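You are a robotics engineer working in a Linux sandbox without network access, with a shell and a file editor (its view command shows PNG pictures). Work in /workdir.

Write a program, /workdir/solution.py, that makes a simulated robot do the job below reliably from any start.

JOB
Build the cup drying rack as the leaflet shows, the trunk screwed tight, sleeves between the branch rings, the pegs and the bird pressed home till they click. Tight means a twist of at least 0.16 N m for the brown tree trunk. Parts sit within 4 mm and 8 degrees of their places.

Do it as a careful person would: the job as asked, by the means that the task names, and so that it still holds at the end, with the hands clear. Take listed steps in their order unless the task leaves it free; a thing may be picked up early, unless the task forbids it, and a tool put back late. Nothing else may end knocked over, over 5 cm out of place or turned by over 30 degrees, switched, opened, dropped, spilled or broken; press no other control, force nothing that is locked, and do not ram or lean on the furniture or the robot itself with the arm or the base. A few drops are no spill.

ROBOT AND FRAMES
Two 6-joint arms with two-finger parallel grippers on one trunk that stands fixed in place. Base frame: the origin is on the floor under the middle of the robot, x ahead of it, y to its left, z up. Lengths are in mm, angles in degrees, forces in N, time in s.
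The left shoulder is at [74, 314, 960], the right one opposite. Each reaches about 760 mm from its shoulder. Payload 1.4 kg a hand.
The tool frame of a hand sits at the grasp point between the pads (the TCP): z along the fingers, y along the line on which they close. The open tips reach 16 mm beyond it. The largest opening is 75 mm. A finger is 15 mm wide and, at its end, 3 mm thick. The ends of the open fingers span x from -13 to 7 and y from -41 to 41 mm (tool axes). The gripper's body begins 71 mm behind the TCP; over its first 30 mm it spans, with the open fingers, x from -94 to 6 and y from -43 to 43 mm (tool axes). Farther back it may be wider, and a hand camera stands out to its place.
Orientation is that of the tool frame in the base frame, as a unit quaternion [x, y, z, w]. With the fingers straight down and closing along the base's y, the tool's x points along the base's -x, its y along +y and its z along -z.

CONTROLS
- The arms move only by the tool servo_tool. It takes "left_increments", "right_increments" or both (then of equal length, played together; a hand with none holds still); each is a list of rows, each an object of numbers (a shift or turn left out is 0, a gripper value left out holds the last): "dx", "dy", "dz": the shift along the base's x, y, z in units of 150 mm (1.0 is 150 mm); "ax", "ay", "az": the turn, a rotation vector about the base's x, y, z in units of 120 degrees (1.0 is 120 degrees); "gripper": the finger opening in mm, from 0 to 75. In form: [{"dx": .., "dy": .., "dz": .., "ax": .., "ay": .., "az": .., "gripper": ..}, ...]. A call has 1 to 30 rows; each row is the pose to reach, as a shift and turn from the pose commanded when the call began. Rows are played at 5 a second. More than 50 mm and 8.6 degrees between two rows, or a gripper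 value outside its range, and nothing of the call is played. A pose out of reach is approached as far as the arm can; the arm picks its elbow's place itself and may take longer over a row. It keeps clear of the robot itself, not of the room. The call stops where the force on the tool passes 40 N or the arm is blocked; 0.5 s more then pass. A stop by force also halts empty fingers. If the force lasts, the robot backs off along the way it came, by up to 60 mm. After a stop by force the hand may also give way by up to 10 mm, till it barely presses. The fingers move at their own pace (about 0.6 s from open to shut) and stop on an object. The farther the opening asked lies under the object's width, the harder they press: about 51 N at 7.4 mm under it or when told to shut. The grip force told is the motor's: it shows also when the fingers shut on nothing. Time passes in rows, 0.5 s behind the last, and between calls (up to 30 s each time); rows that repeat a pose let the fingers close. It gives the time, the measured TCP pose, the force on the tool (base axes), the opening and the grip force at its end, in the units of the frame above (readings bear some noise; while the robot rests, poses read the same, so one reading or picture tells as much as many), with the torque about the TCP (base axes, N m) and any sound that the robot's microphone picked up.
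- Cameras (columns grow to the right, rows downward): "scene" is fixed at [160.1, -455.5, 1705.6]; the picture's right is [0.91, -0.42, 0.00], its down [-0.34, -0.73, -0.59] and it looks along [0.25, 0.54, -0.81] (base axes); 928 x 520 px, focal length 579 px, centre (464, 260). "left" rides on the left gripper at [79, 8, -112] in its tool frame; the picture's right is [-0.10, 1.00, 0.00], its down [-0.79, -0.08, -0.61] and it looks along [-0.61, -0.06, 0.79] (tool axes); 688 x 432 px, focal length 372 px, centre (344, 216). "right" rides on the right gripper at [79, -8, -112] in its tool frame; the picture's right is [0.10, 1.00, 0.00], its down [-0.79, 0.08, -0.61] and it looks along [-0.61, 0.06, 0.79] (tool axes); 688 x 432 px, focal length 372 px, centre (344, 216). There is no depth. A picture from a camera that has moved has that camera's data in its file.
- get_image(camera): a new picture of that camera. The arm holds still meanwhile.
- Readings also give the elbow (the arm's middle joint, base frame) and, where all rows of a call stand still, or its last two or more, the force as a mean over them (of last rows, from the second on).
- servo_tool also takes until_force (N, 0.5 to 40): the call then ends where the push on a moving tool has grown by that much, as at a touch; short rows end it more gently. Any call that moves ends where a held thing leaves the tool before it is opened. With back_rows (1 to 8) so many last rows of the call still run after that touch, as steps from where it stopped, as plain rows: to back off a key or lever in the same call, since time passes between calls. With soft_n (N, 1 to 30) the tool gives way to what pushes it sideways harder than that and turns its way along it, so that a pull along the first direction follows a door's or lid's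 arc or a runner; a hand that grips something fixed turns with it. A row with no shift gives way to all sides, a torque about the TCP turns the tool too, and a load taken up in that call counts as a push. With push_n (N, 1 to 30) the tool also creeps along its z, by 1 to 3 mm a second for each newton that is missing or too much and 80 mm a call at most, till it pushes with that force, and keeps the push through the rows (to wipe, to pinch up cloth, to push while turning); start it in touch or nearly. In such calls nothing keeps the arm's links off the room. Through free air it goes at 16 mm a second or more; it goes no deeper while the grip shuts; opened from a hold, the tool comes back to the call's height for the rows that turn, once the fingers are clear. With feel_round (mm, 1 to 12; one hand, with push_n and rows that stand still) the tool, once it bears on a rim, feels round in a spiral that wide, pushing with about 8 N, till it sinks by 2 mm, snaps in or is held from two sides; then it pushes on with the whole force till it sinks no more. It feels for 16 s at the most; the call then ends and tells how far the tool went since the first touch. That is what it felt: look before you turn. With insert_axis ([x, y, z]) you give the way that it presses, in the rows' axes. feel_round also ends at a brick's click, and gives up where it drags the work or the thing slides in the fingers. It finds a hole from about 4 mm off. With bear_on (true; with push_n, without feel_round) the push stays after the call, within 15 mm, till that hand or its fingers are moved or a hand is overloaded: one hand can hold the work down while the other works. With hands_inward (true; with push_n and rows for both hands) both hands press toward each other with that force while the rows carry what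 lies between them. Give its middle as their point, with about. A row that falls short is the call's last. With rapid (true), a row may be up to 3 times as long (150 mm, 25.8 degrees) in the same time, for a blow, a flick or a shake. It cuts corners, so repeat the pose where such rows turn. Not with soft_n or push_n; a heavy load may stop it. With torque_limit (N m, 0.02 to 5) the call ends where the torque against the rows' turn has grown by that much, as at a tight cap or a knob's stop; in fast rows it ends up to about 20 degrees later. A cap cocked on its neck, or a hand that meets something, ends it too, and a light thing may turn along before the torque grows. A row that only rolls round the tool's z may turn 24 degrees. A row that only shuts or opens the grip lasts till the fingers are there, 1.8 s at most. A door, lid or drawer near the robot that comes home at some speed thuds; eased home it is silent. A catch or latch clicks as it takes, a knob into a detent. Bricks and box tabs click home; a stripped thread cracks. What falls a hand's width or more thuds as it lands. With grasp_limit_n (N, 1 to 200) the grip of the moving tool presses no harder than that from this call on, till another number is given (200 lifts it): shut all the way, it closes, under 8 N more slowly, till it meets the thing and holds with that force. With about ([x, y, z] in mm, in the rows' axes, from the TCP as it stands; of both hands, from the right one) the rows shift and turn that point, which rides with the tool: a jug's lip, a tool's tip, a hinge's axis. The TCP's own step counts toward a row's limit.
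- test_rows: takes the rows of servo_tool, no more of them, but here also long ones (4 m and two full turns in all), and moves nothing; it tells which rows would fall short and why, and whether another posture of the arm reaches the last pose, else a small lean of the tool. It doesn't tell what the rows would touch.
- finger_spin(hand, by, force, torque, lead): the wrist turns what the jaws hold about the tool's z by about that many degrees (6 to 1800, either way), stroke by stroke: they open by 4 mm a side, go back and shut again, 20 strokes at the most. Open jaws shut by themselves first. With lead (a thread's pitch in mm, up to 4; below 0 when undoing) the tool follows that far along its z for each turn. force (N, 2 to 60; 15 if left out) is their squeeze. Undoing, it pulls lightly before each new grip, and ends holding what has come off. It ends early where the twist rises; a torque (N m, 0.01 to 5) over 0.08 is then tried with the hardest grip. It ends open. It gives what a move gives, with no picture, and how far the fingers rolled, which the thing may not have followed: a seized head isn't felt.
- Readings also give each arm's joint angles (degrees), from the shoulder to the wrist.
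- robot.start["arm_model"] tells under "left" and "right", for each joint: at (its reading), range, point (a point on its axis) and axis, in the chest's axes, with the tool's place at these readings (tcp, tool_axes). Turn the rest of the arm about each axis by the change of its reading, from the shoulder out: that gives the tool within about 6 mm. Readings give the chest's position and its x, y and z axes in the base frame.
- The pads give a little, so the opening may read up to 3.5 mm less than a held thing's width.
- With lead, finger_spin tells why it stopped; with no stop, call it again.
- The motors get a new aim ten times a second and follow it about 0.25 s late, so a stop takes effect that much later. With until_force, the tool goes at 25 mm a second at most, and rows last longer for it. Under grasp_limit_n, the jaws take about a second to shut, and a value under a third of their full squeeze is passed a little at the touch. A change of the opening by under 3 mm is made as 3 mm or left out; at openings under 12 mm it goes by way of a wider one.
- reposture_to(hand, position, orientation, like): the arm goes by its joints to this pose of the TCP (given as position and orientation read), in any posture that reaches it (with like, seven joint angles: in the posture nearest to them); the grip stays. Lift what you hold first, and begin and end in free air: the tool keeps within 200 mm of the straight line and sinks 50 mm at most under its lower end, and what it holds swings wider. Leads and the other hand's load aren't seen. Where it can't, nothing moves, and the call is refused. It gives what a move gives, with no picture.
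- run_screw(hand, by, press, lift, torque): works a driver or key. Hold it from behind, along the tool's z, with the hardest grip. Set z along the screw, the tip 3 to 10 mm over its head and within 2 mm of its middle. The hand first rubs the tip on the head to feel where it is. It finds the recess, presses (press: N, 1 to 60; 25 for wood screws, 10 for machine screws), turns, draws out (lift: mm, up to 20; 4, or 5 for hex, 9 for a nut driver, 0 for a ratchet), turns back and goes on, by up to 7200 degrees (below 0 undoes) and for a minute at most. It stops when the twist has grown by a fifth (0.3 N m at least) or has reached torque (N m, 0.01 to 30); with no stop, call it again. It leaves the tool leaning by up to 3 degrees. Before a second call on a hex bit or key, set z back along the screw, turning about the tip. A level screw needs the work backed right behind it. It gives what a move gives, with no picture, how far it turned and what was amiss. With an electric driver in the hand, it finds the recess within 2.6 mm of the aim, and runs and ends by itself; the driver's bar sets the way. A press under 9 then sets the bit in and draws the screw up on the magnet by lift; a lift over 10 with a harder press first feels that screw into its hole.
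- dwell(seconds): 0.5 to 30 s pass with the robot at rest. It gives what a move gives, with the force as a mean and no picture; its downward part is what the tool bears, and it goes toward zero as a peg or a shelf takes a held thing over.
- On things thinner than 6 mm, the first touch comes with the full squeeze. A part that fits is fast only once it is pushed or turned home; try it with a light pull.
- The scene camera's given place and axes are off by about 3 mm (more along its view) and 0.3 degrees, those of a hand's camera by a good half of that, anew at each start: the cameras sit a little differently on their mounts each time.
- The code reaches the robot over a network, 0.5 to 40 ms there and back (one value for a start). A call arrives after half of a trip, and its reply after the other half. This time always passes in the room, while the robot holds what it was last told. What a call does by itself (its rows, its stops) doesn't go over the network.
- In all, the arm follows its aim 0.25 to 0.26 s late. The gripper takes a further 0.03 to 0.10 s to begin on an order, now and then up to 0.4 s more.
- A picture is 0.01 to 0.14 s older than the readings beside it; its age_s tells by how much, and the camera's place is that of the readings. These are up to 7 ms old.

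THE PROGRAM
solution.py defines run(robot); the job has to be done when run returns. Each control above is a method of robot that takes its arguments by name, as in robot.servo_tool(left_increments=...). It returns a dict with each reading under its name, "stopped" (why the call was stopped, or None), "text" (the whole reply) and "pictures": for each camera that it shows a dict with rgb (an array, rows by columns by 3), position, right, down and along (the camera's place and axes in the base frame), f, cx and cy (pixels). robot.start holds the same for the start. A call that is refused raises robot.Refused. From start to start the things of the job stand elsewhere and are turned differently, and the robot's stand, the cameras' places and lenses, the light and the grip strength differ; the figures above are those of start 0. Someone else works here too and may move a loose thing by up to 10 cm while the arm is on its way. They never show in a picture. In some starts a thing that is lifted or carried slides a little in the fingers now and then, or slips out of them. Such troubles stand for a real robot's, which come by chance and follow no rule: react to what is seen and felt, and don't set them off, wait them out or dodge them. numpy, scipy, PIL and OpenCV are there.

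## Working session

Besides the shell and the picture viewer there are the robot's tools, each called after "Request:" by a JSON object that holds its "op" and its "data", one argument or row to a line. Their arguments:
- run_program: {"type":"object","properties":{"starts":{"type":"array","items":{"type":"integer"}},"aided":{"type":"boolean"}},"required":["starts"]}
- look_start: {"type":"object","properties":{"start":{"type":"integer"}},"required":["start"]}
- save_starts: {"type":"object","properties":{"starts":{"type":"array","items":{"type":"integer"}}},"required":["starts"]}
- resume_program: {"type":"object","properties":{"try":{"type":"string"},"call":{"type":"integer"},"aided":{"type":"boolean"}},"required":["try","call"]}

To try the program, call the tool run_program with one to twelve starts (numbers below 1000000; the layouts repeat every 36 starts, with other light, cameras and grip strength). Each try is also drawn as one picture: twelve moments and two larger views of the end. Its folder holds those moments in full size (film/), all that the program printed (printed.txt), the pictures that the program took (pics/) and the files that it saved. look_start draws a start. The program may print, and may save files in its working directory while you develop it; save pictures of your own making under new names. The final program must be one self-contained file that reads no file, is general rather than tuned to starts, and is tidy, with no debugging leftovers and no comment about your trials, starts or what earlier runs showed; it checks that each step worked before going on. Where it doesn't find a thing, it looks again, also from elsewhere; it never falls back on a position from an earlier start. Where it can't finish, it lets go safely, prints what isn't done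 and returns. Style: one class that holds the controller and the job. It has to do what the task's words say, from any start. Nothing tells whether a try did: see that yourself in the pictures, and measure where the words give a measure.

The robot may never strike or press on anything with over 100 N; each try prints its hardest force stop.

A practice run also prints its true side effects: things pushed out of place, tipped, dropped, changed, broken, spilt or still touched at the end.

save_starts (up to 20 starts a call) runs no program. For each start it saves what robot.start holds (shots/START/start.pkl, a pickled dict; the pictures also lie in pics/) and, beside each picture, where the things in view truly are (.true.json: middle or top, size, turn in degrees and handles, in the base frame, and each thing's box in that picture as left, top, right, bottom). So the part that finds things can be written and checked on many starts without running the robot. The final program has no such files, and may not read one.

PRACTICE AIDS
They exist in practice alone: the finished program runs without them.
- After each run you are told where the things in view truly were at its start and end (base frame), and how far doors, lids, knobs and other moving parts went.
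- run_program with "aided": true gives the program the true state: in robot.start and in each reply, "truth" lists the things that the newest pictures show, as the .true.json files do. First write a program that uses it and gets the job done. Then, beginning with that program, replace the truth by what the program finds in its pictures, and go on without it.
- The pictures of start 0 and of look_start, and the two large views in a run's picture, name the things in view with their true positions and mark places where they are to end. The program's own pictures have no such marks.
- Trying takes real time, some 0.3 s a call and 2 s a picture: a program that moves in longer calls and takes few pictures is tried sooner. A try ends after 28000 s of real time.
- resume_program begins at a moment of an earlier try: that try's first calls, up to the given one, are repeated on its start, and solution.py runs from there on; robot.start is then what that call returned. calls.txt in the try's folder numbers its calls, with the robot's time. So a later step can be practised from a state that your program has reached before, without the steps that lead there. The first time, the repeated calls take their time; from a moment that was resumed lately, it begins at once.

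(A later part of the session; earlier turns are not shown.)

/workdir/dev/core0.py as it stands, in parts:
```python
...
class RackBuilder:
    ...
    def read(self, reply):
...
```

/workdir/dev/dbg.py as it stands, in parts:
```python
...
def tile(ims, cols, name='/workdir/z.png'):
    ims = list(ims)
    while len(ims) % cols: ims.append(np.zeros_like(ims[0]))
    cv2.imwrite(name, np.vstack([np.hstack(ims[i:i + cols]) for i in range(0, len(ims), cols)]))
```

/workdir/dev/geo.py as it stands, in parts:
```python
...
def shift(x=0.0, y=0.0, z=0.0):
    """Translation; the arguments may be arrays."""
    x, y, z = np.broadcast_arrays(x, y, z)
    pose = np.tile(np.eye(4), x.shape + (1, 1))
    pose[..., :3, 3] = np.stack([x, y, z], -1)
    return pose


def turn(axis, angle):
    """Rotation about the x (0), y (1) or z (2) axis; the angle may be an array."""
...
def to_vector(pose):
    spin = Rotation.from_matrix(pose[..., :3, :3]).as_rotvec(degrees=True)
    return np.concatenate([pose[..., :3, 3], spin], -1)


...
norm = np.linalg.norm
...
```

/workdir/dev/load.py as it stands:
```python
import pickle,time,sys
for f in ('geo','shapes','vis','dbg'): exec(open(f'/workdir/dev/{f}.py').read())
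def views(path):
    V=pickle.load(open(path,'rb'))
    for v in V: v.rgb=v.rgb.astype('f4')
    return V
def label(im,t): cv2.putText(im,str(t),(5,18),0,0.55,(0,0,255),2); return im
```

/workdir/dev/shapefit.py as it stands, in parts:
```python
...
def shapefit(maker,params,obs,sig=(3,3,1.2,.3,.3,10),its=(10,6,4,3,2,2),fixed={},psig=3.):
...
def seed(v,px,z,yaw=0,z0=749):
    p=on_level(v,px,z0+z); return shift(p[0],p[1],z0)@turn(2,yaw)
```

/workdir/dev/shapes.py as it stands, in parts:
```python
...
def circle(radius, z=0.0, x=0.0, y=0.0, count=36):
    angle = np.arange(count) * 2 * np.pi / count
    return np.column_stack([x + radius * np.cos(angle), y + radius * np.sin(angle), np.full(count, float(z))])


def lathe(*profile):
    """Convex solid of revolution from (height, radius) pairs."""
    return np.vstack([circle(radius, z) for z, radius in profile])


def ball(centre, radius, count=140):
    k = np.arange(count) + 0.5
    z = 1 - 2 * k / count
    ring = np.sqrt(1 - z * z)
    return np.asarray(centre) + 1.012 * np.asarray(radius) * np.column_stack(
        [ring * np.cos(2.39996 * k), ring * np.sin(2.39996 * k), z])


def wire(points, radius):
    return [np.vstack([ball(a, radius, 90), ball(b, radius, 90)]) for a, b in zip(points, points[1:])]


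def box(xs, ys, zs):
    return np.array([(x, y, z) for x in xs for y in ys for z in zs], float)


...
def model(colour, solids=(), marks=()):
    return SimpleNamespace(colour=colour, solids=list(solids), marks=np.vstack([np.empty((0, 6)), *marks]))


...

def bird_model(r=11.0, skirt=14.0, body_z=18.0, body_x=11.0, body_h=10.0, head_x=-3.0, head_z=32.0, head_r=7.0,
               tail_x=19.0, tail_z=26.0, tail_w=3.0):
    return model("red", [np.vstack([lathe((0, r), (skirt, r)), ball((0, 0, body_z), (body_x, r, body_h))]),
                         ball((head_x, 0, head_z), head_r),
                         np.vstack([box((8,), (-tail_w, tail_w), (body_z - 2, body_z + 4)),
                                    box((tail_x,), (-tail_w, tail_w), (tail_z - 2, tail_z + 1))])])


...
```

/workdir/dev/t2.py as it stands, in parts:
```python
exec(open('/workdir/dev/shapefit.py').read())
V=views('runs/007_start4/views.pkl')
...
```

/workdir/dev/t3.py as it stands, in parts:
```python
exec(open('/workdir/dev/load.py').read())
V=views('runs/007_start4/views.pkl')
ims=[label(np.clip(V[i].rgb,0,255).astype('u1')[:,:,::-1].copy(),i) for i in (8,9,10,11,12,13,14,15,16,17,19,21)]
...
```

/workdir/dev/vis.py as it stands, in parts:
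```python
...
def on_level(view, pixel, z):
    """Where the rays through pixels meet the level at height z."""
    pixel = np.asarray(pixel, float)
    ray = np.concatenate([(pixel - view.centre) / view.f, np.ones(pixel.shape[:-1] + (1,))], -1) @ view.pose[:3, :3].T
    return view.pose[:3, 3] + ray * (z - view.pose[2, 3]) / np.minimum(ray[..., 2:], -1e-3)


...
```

View /workdir/z.png

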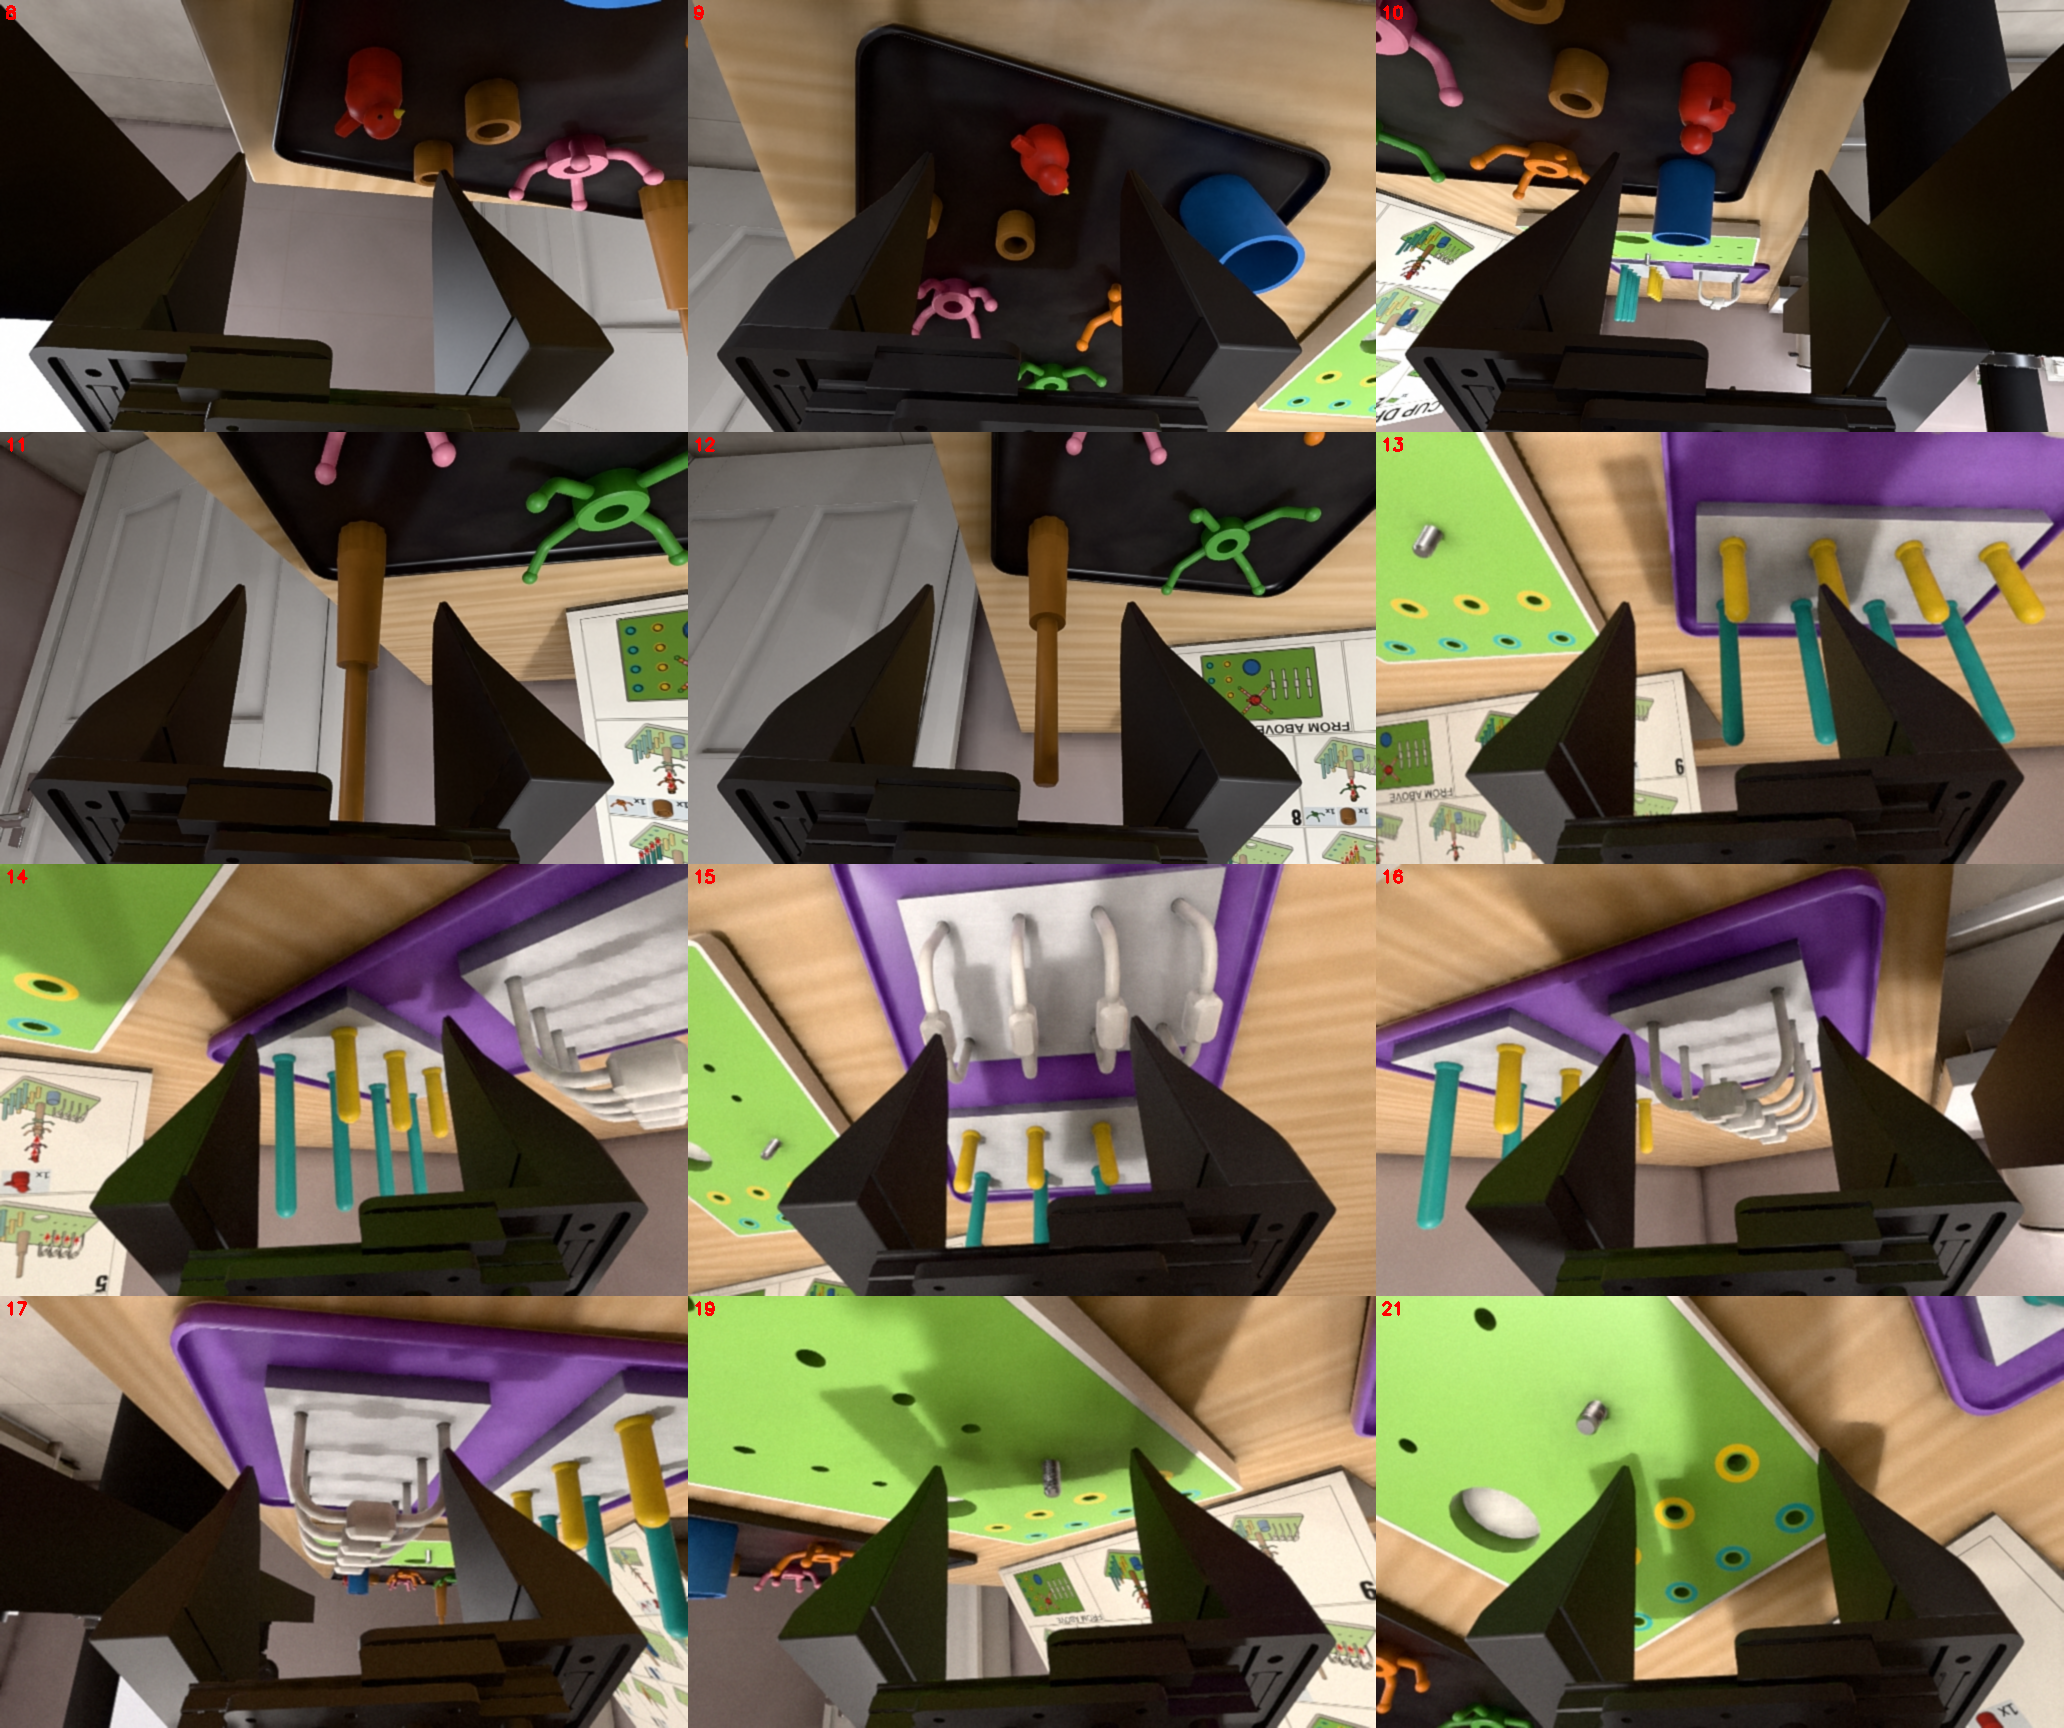

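```bash
cd /workdir; cat > dev/t4.py <<'E'
exec(open('/workdir/dev/shapefit.py').read())
V=views('runs/007_start4/views.pkl')
order=(8,9,10,11,12,13,14,15,16,17,19,21)
def px(i,x,y):
    k=order.index(i); return (x-(k%3)*688,y-(k//3)*432)
ims=[]
ims+=shapefit(trunk_model,dict(foot_r=14,grip=15,cone_r=10.6,shoulder=80,r=6,top=168),[(V[11],seed(V[11],px(11,362,535),0)),(V[12],seed(V[12],px(12,1047,528),0))],psig=6)
P=dict(pin=11.,collar_r=7.5,collar=2.,r=6.)
def pm(colour,length,pin,collar_r,collar,r):
    return model(colour,[lathe((pin,collar_r),(pin+collar,collar_r)),np.vstack([circle(r,pin),ball((0,0,length-r),r)])])
ims+=shapefit(pm,dict(length=61,**P),[(V[13],seed(V[13],px(13,1733,548),12,0,750)),(V[14],seed(V[14],px(14,345,1033),12,0,750)),(V[16],seed(V[16],px(16,1511,1051),12,0,750))],fixed=dict(colour='yellow'))
ims+=shapefit(pm,dict(length=106,**P),[(V[13],seed(V[13],px(13,1801,606),12,0,750)),(V[14],seed(V[14],px(14,284,1059),12,0,750)),(V[16],seed(V[16],px(16,1446,1068),12,0,750))],fixed=dict(colour='teal'))
tile(ims,4)
for i in (13,15,16,17): print(i,V[i].truth and [(t['name'],t['centre'],t['yaw']) for t in V[i].truth][:16])
E
python3 dev/t4.py
python3 - <<'E'
exec(open('/workdir/dev/load.py').read())
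V=views('/workdir/runs/007_start4/views.pkl')
def crop(i,c,s,k): 
    im=cv2.getRectSubPix(np.clip(V[i].rgb*k,0,255).astype('u1')[:,:,::-1].copy(),(s,s),c); return cv2.resize(im,(600,600),interpolation=cv2.INTER_CUBIC)[::-1,::-1].copy()
tile([crop(8,(372,95),130,1.5),crop(9,(352,160),110,1.5),crop(10,(328,105),130,1.5),crop(15,(330,130),220,1),crop(16,(340,190),220,1),crop(17,(370,180),220,1)],3,'/workdir/m1.png')
E
```

```text
{'foot_r': 14.0, 'grip': 14.1, 'cone_r': 10.59, 'shoulder': 79.99, 'r': 5.79, 'top': 168.0} med 0.13
     [[471.8, -404.7, 748.8, -2], [471.6, -406.2, 749.4, 1]]
{'length': 61.17, 'pin': 10.24, 'collar_r': 7.2, 'collar': 2.58, 'r': 5.96} med 0.22
     [[419.4, 190.7, 749.8, -2], [416.9, 189.2, 750.0, -12], [415.7, 190.1, 750.1, -3]]
{'length': 106.22, 'pin': 10.0, 'collar_r': 6.7, 'collar': 3.55, 'r': 5.78} med 0.09
     [[475.7, 233.3, 749.9, 3], [467.9, 182.8, 750.0, 5], [465.6, 182.7, 750.1, -5]]
13 [('green rack base', [360.0, 2.0, 763.0], -2.0), ('white plate hoop', [309.0, 336.0, 784.0], -98.0), ('white plate hoop', [304.0, 297.0, 784.0], -98.0), ('white plate hoop', [298.0, 257.0, 784.0], -98.0), ('white plate hoop', [292.0, 217.0, 784.0], -98.0), ('blue spoon holder', [278.0, -214.0, 775.0], 80.0), ('large green branch ring', [469.0, -283.0, 762.0], 178.0), ('brown trunk sleeve', [306.0, -326.0, 759.0], 80.0), ('medium orange branch ring', [368.0, -241.0, 762.0], 80.0), ('brown trunk sleeve', [296.0, -380.0, 759.0], 80.0), ('small pink branch ring', [370.0, -363.0, 762.0], 80.0), ('short yellow peg', [430.0, 333.0, 780.0], 82.0), ('short yellow peg', [423.0, 284.0, 780.0], 82.0), ('short yellow peg', [416.0, 235.0, 780.0], 82.0), ('short yellow peg', [408.0, 185.0, 780.0], 82.0), ('tall teal peg', [480.0, 326.0, 803.0], 82.0)]
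15 [('green rack base', [360.0, 2.0, 763.0], -2.0), ('white plate hoop', [309.0, 336.0, 784.0], -98.0), ('white plate hoop', [304.0, 297.0, 784.0], -98.0), ('white plate hoop', [298.0, 257.0, 784.0], -98.0), ('white plate hoop', [292.0, 217.0, 784.0], -98.0), ('blue spoon holder', [278.0, -214.0, 775.0], 80.0), ('large green branch ring', [469.0, -283.0, 762.0], 178.0), ('brown trunk sleeve', [306.0, -326.0, 759.0], 80.0), ('medium orange branch ring', [368.0, -241.0, 762.0], 80.0), ('brown trunk sleeve', [296.0, -380.0, 759.0], 80.0), ('small pink branch ring', [370.0, -363.0, 762.0], 80.0), ('short yellow peg', [430.0, 333.0, 780.0], 82.0), ('short yellow peg', [423.0, 284.0, 780.0], 82.0), ('short yellow peg', [416.0, 235.0, 780.0], 82.0), ('short yellow peg', [408.0, 185.0, 780.0], 82.0), ('tall teal peg', [480.0, 326.0, 803.0], 82.0)]
16 [('green rack base', [360.0, 2.0, 763.0], -2.0), ('white plate hoop', [309.0, 336.0, 784.0], -98.0), ('white plate hoop', [304.0, 297.0, 784.0], -98.0), ('white plate hoop', [298.0, 257.0, 784.0], -98.0), ('white plate hoop', [292.0, 217.0, 784.0], -98.0), ('blue spoon holder', [278.0, -214.0, 775.0], 80.0), ('large green branch ring', [469.0, -283.0, 762.0], 178.0), ('brown trunk sleeve', [306.0, -326.0, 759.0], 80.0), ('medium orange branch ring', [368.0, -241.0, 762.0], 80.0), ('brown trunk sleeve', [296.0, -380.0, 759.0], 80.0), ('small pink branch ring', [370.0, -363.0, 762.0], 80.0), ('short yellow peg', [430.0, 333.0, 780.0], 82.0), ('short yellow peg', [423.0, 284.0, 780.0], 82.0), ('short yellow peg', [416.0, 235.0, 780.0], 82.0), ('short yellow peg', [408.0, 185.0, 780.0], 82.0), ('tall teal peg', [480.0, 326.0, 803.0], 82.0)]
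17 [('green rack base', [360.0, 2.0, 763.0], -2.0), ('white plate hoop', [309.0, 336.0, 784.0], -98.0), ('white plate hoop', [304.0, 297.0, 784.0], -98.0), ('white plate hoop', [298.0, 257.0, 784.0], -98.0), ('white plate hoop', [292.0, 217.0, 784.0], -98.0), ('blue spoon holder', [278.0, -214.0, 775.0], 80.0), ('large green branch ring', [469.0, -283.0, 762.0], 178.0), ('brown trunk sleeve', [306.0, -326.0, 759.0], 80.0), ('medium orange branch ring', [368.0, -241.0, 762.0], 80.0), ('brown trunk sleeve', [296.0, -380.0, 759.0], 80.0), ('small pink branch ring', [370.0, -363.0, 762.0], 80.0), ('short yellow peg', [430.0, 333.0, 780.0], 82.0), ('short yellow peg', [423.0, 284.0, 780.0], 82.0), ('short yellow peg', [416.0, 235.0, 780.0], 82.0), ('short yellow peg', [408.0, 185.0, 780.0], 82.0), ('tall teal peg', [480.0, 326.0, 803.0], 82.0)]
```

View /workdir/z.png

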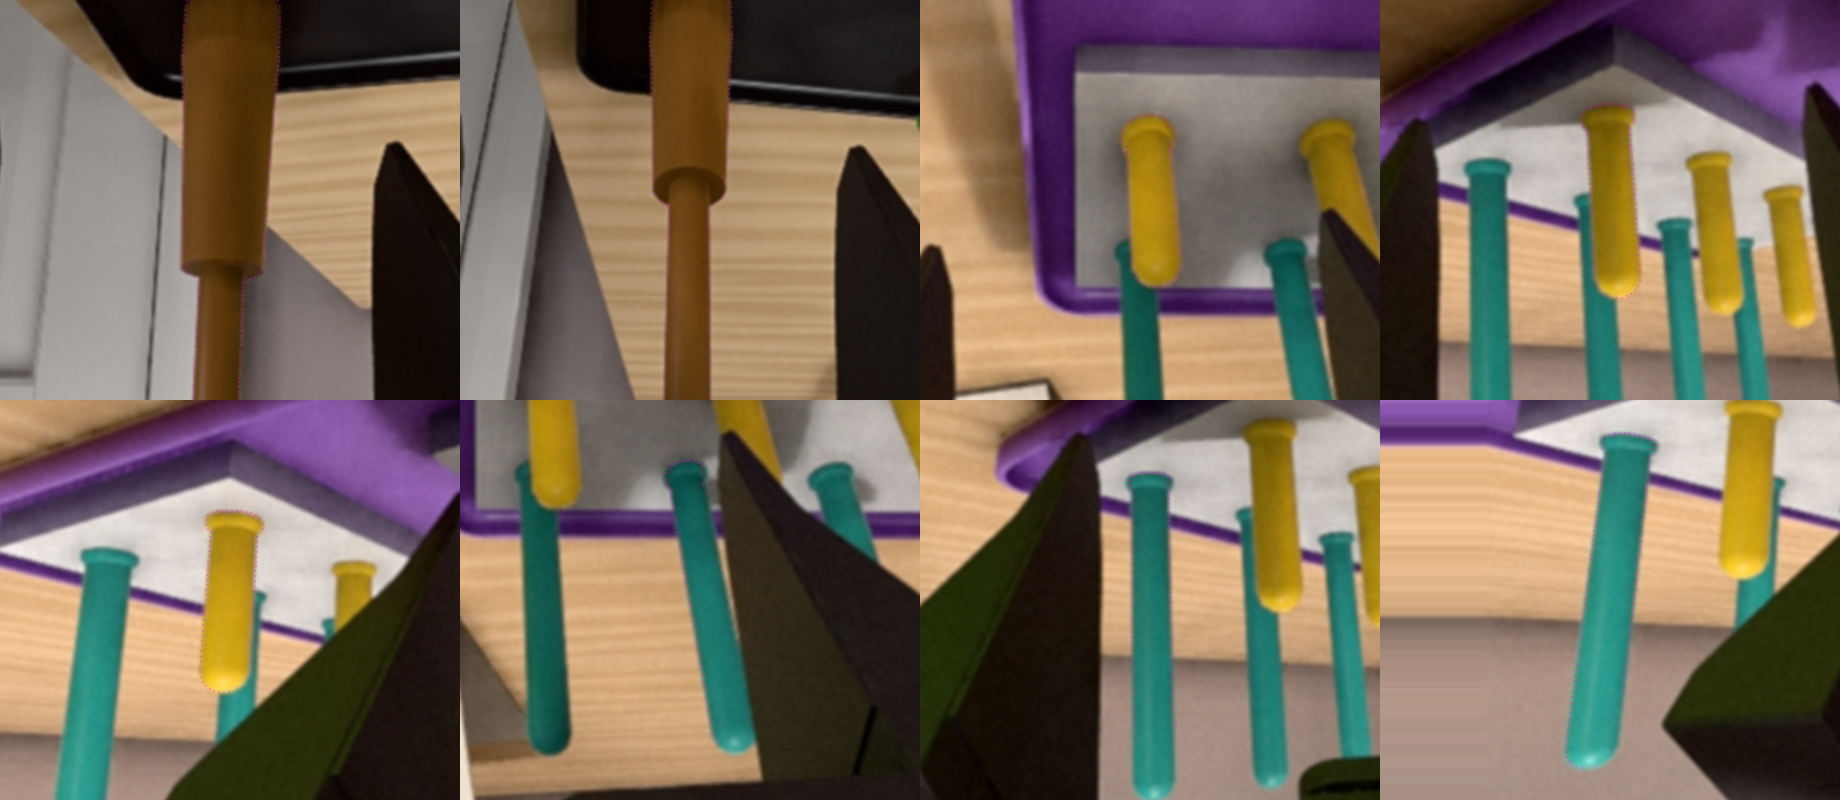

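View /workdir/m1.png

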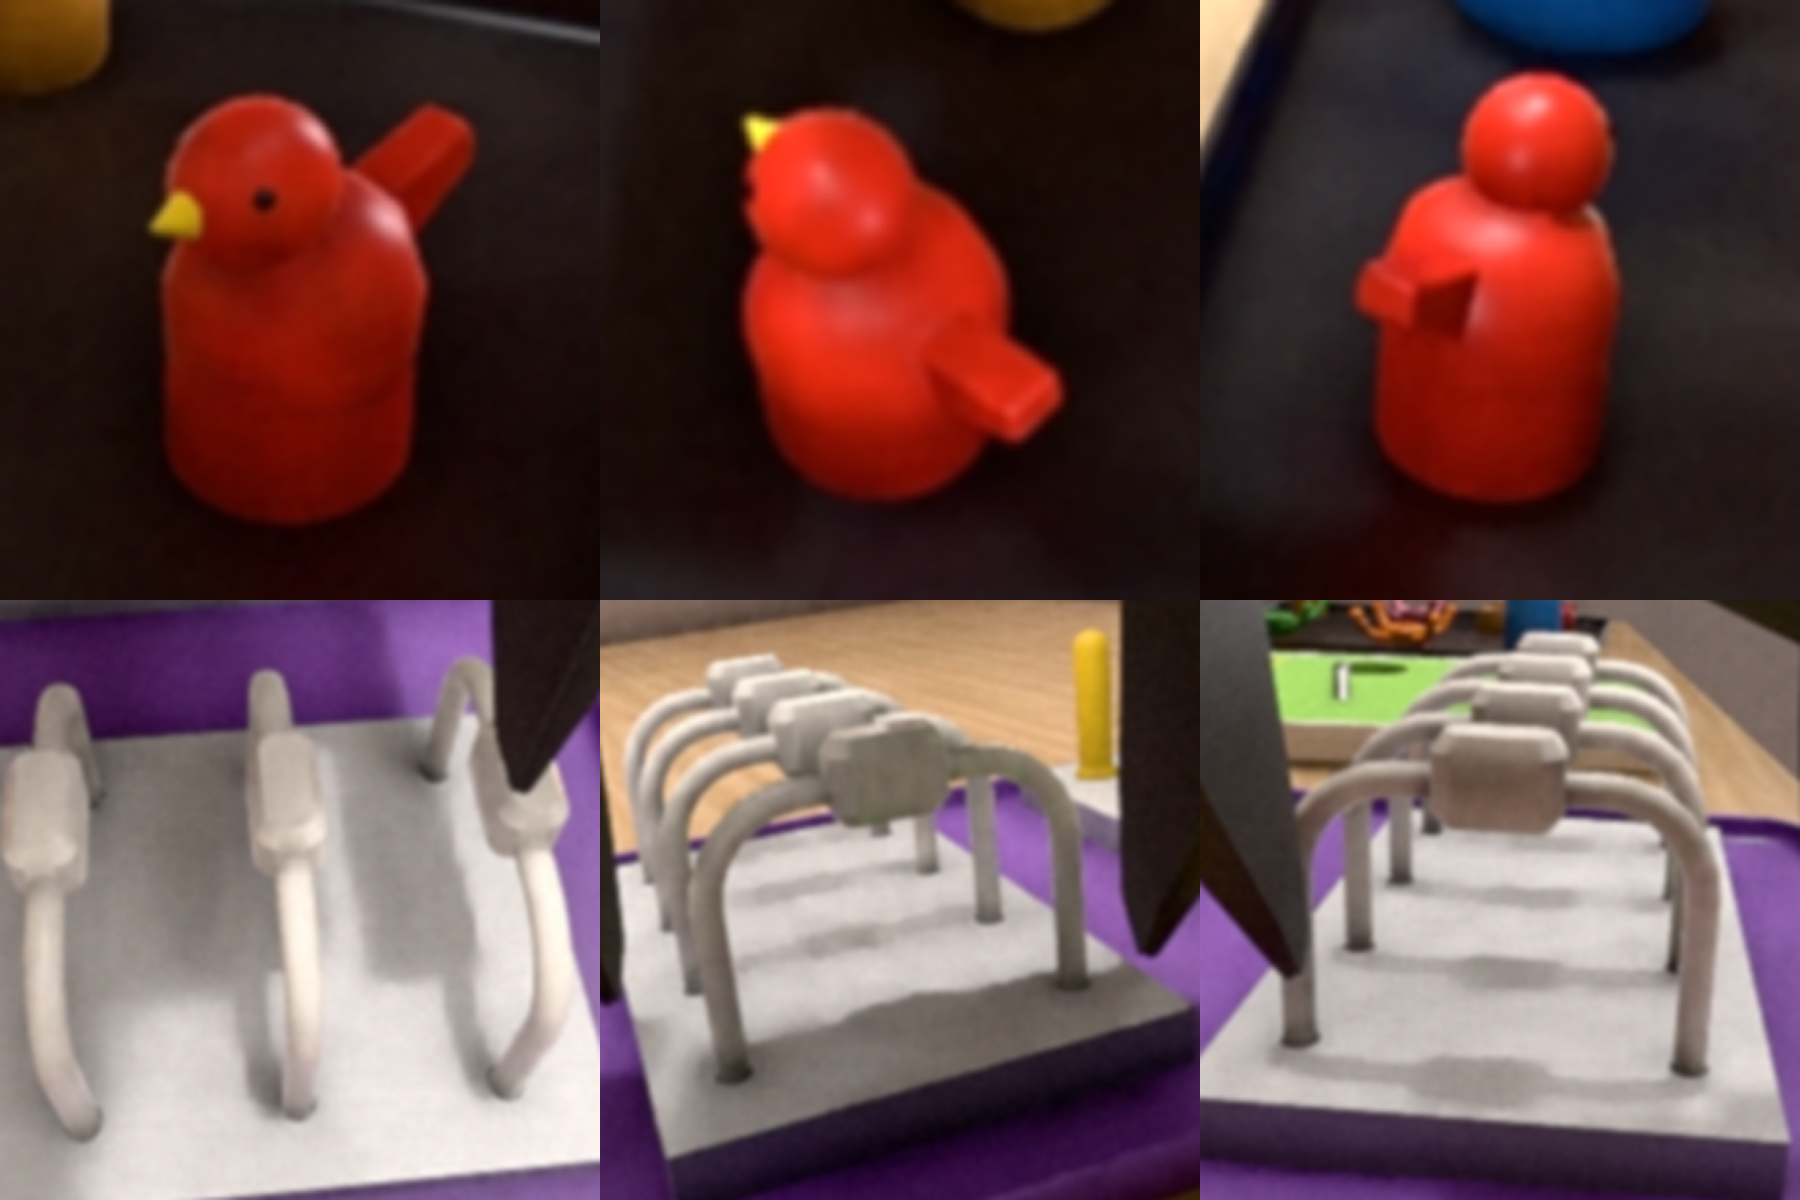

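```bash
cd /workdir; cat > dev/t5.py <<'E'
exec(open('/workdir/dev/shapefit.py').read())
V=views('runs/007_start4/views.pkl')
order=(8,9,10,11,12,13,14,15,16,17,19,21)
def px(i,x,y):
    k=order.index(i); return (x-(k%3)*688,y-(k//3)*432)
ims=[]
def bm(r=11.,skirt=18.,body_z=20.,body_r=11.,body_h=12.,head_x=-4.,head_z=37.,head_r=7.,t0x=7.,t0z=25.,t1x=19.,t1z=33.,tw=3.5,th=2.):
    d=np.array([t1x-t0x,0,t1z-t0z]); d/=norm(d); n=np.array([-d[2],0,d[0]])
    tail=np.array([np.array([x,s*tw,z])+k*th*n for x,z in ((t0x,t0z),(t1x,t1z)) for s in (-1,1) for k in (-1,1)])
    return model('red',[np.vstack([lathe((0,r),(skirt,r)),ball((0,0,body_z),(body_r,body_r,body_h),300)]),ball((head_x,0,head_z),head_r),tail])
P=dict(r=11.,skirt=18.,body_z=20.,body_r=11.,body_h=12.,head_x=-4.,head_z=37.,head_r=7.,t1x=19.,t1z=33.,tw=3.5,th=2.)
ims+=shapefit(bm,P,[(V[8],seed(V[8],px(8,374,65),0,-145)),(V[9],seed(V[9],px(9,1043,143),0,-145)),(V[10],seed(V[10],px(10,1705,78),0,-145))],sig=(3,3,1.2,.3,.3,25))
def hm(r=3.2,bend=20.,top=62.,half=6.,length=12.,low=53.,high=71.,ch=2.5,span=35.,foot=11.):
    angle = np.radians(np.arange(0, 91, 22.5))
    side = [(0, span, foot+r)] + [(0, span - bend + bend * np.cos(a), top - bend + bend * np.sin(a)) for a in angle]
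    path = np.array(side + [(0, -y, z) for _, y, z in side[::-1]])
    blk=np.vstack([box((-half,half),(-length+ch,length-ch),(low+ch,high-ch)),box((-half+ch,half-ch),(-length,length),(low+ch,high-ch)),box((-half+ch,half-ch),(-length+ch,length-ch),(low,high))])
    return model("white", wire(path, r) + [blk])
P=dict(r=3.2,bend=20.,top=62.,half=6.,length=12.,low=53.,high=71.,ch=2.5)
def hs(i,x,y): return seed(V[i],px(i,x,y),68,-98)
ims+=shapefit(hm,P,[(V[15],hs(15,1025,1030)),(V[15],hs(15,1112,1025)),(V[16],hs(16,1722,1103)),(V[17],hs(17,371,1523))],sig=(2,2,1.2,.3,.3,2),its=(6,4,3,2,2))
tile(ims,4)
# stands
for i,pts in ((15,[(899,900),(1232,866),(948,1062),(1180,1050)]),(16,[(1613,1018),(1800,960)]),(17,[(266,1385),(490,1404)]),(13,[(1696,516),(2010,525),(1697,622)]),(19,[(1051,1493)]),(21,[(1597,1411)])):
    print(i,[on_level(V[i],px(i,*p),760 if i<19 else 765).round(1).tolist() for p in pts])
print(to_vector(V[19].base))
E
python3 dev/t5.py
```

```text
{'r': 11.1, 'skirt': 18.0, 'body_z': 15.73, 'body_r': 11.34, 'body_h': 11.23, 'head_x': -4.98, 'head_z': 28.17, 'head_r': 7.15, 't1x': 21.24, 't1z': 30.81, 'tw': 2.6, 'th': 1.88} med 0.13
     [[260.1, -320.4, 748.7, -148], [259.6, -318.1, 749.5, -136], [256.3, -318.5, 748.4, -128]]
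{'r': 2.81, 'bend': 19.24, 'top': 61.65, 'half': 5.84, 'length': 11.79, 'low': 52.37, 'high': 70.41, 'ch': 3.87} med 0.34
     [[303.9, 263.4, 752.7, -99], [309.6, 300.6, 753.8, -98], [291.5, 211.1, 752.6, -94], [317.9, 353.3, 752.4, -91]]
15 [[248.2, 211.2, 760.0], [272.4, 371.4, 760.0], [346.6, 198.3, 760.0], [373.1, 347.1, 760.0]]
16 [[346.4, 200.6, 760.0], [246.7, 211.4, 760.0]]
17 [[269.9, 369.1, 760.0], [367.8, 354.6, 760.0]]
13 [[397.1, 173.7, 760.0], [422.7, 340.2, 760.0], [486.3, 161.3, 760.0]]
19 [[416.5, 9.4, 765.0]]
21 [[382.4, 38.4, 765.0]]
[367.35   3.95 765.69   0.     0.    -2.43]
```

View /workdir/z.png

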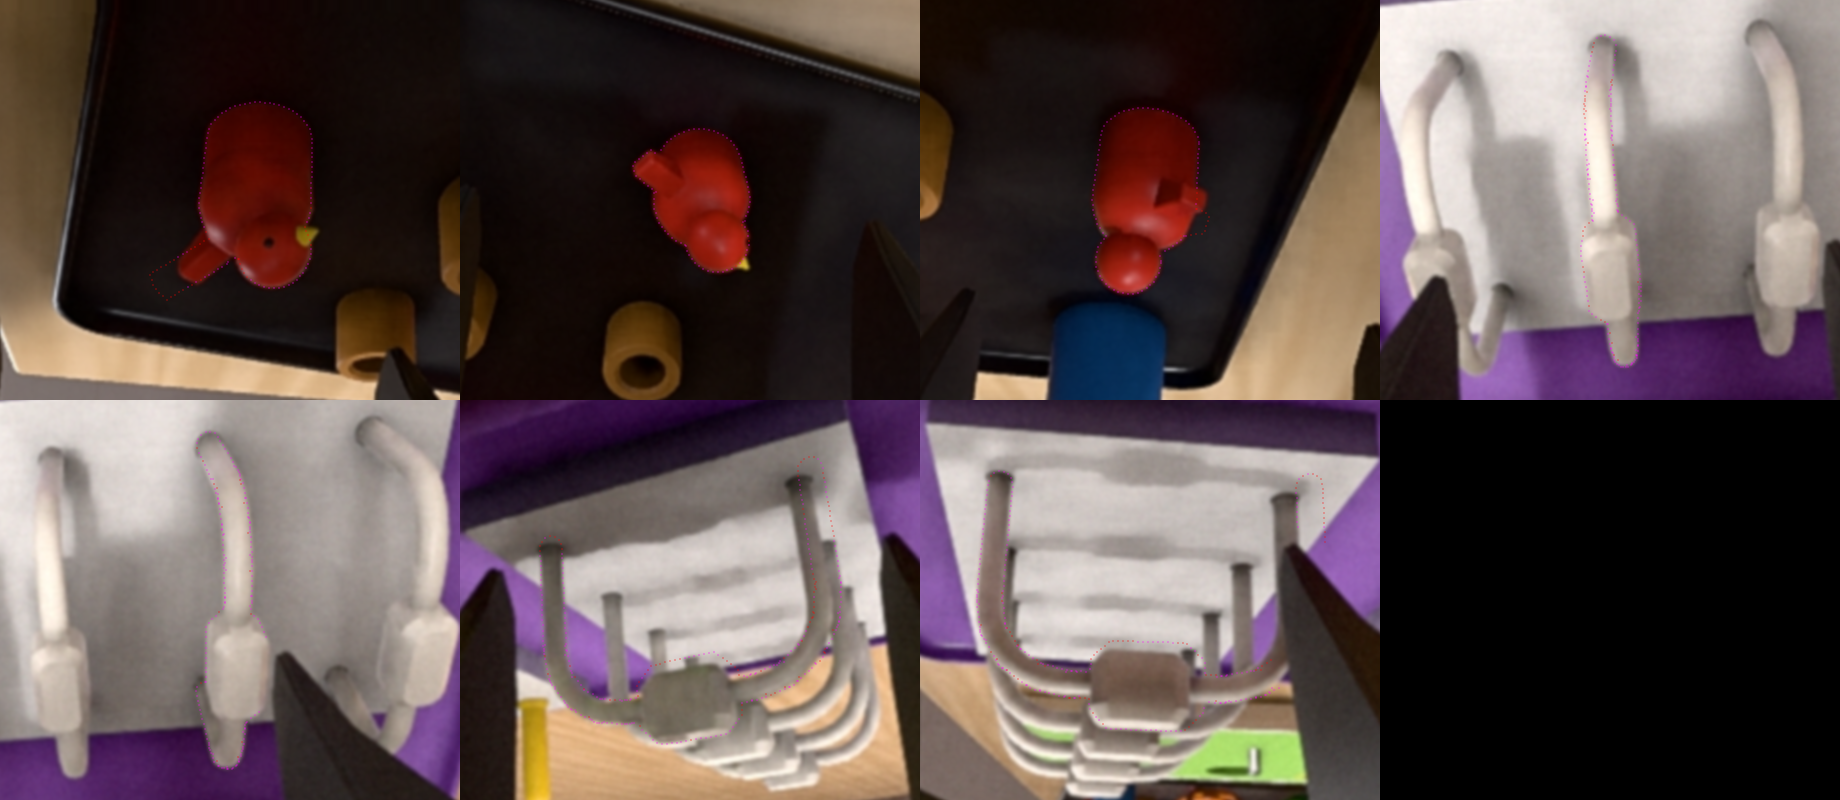

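```bash
cd /workdir; python3 - <<'E'
s=open('dev/t5.py').read()
s=s.replace("P=dict(r=11.,skirt=18.,body_z=20.,body_r=11.,body_h=12.,head_x=-4.,head_z=37.,head_r=7.,t1x=19.,t1z=33.,tw=3.5,th=2.)","P=dict(r=11.,body_z=15.7,body_r=11.3,body_h=11.2,head_x=-5.,head_z=28.,head_r=7.1,t0z=20.,t1x=17.5,t1z=26.,tw=3.,th=2.)").replace("skirt=18.","skirt=14.").replace("-145","-135")
s=s.replace("def hs(i,x,y): return seed(V[i],px(i,x,y),68,-98)","""def hs(i,a,b):
    for z in (758,760,762,764): print(z,norm(on_level(V[i],px(i,*a),z)-on_level(V[i],px(i,*b),z)).round(1),end=' ')
    print()
    a,b=on_level(V[i],px(i,*a),760),on_level(V[i],px(i,*b),760); c=(a+b)/2
    return shift(c[0],c[1],749)@turn(2,np.degrees(np.arctan2(*(a-b)[1::-1]))+90)""")
s=s.replace("[(V[15],hs(15,1025,1030)),(V[15],hs(15,1112,1025)),(V[16],hs(16,1722,1103)),(V[17],hs(17,371,1523))],sig=(2,2,1.2,.3,.3,2)","[(V[15],hs(15,(1019,917),(1038,1042))),(V[16],hs(16,(1653,1024),(1777,992))),(V[17],hs(17,(301,1415),(443,1425)))],sig=(1,1,1.,1,1,2)")
open('dev/t5.py','w').write(s)
E
python3 dev/t5.py
```

```text
{'r': 11.0, 'body_z': 15.54, 'body_r': 11.36, 'body_h': 11.53, 'head_x': -5.19, 'head_z': 28.24, 'head_r': 7.13, 't0z': 20.52, 't1x': 19.0, 't1z': 24.39, 'tw': 2.87, 'th': 2.02} med 0.14
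     [[259.8, -319.1, 749.5, -131], [259.5, -317.9, 749.2, -131], [256.3, -318.4, 748.1, -130]]
758 76.5 760 75.7 762 75.0 764 74.2 
758 72.4 760 71.0 762 69.5 764 68.0 
758 71.7 760 70.2 762 68.8 764 67.3 
{'r': 2.91, 'bend': 17.84, 'top': 61.01, 'half': 5.98, 'length': 10.85, 'low': 53.74, 'high': 70.15, 'ch': 2.73} med 0.34
     [[307.7, 262.1, 747.9, -98], [298.5, 222.9, 749.9, 81], [315.6, 342.0, 750.0, -98]]
15 [[248.2, 211.2, 760.0], [272.4, 371.4, 760.0], [346.6, 198.3, 760.0], [373.1, 347.1, 760.0]]
16 [[346.4, 200.6, 760.0], [246.7, 211.4, 760.0]]
17 [[269.9, 369.1, 760.0], [367.8, 354.6, 760.0]]
13 [[397.1, 173.7, 760.0], [422.7, 340.2, 760.0], [486.3, 161.3, 760.0]]
19 [[416.5, 9.4, 765.0]]
21 [[382.4, 38.4, 765.0]]
[367.35   3.95 765.69   0.     0.    -2.43]
```

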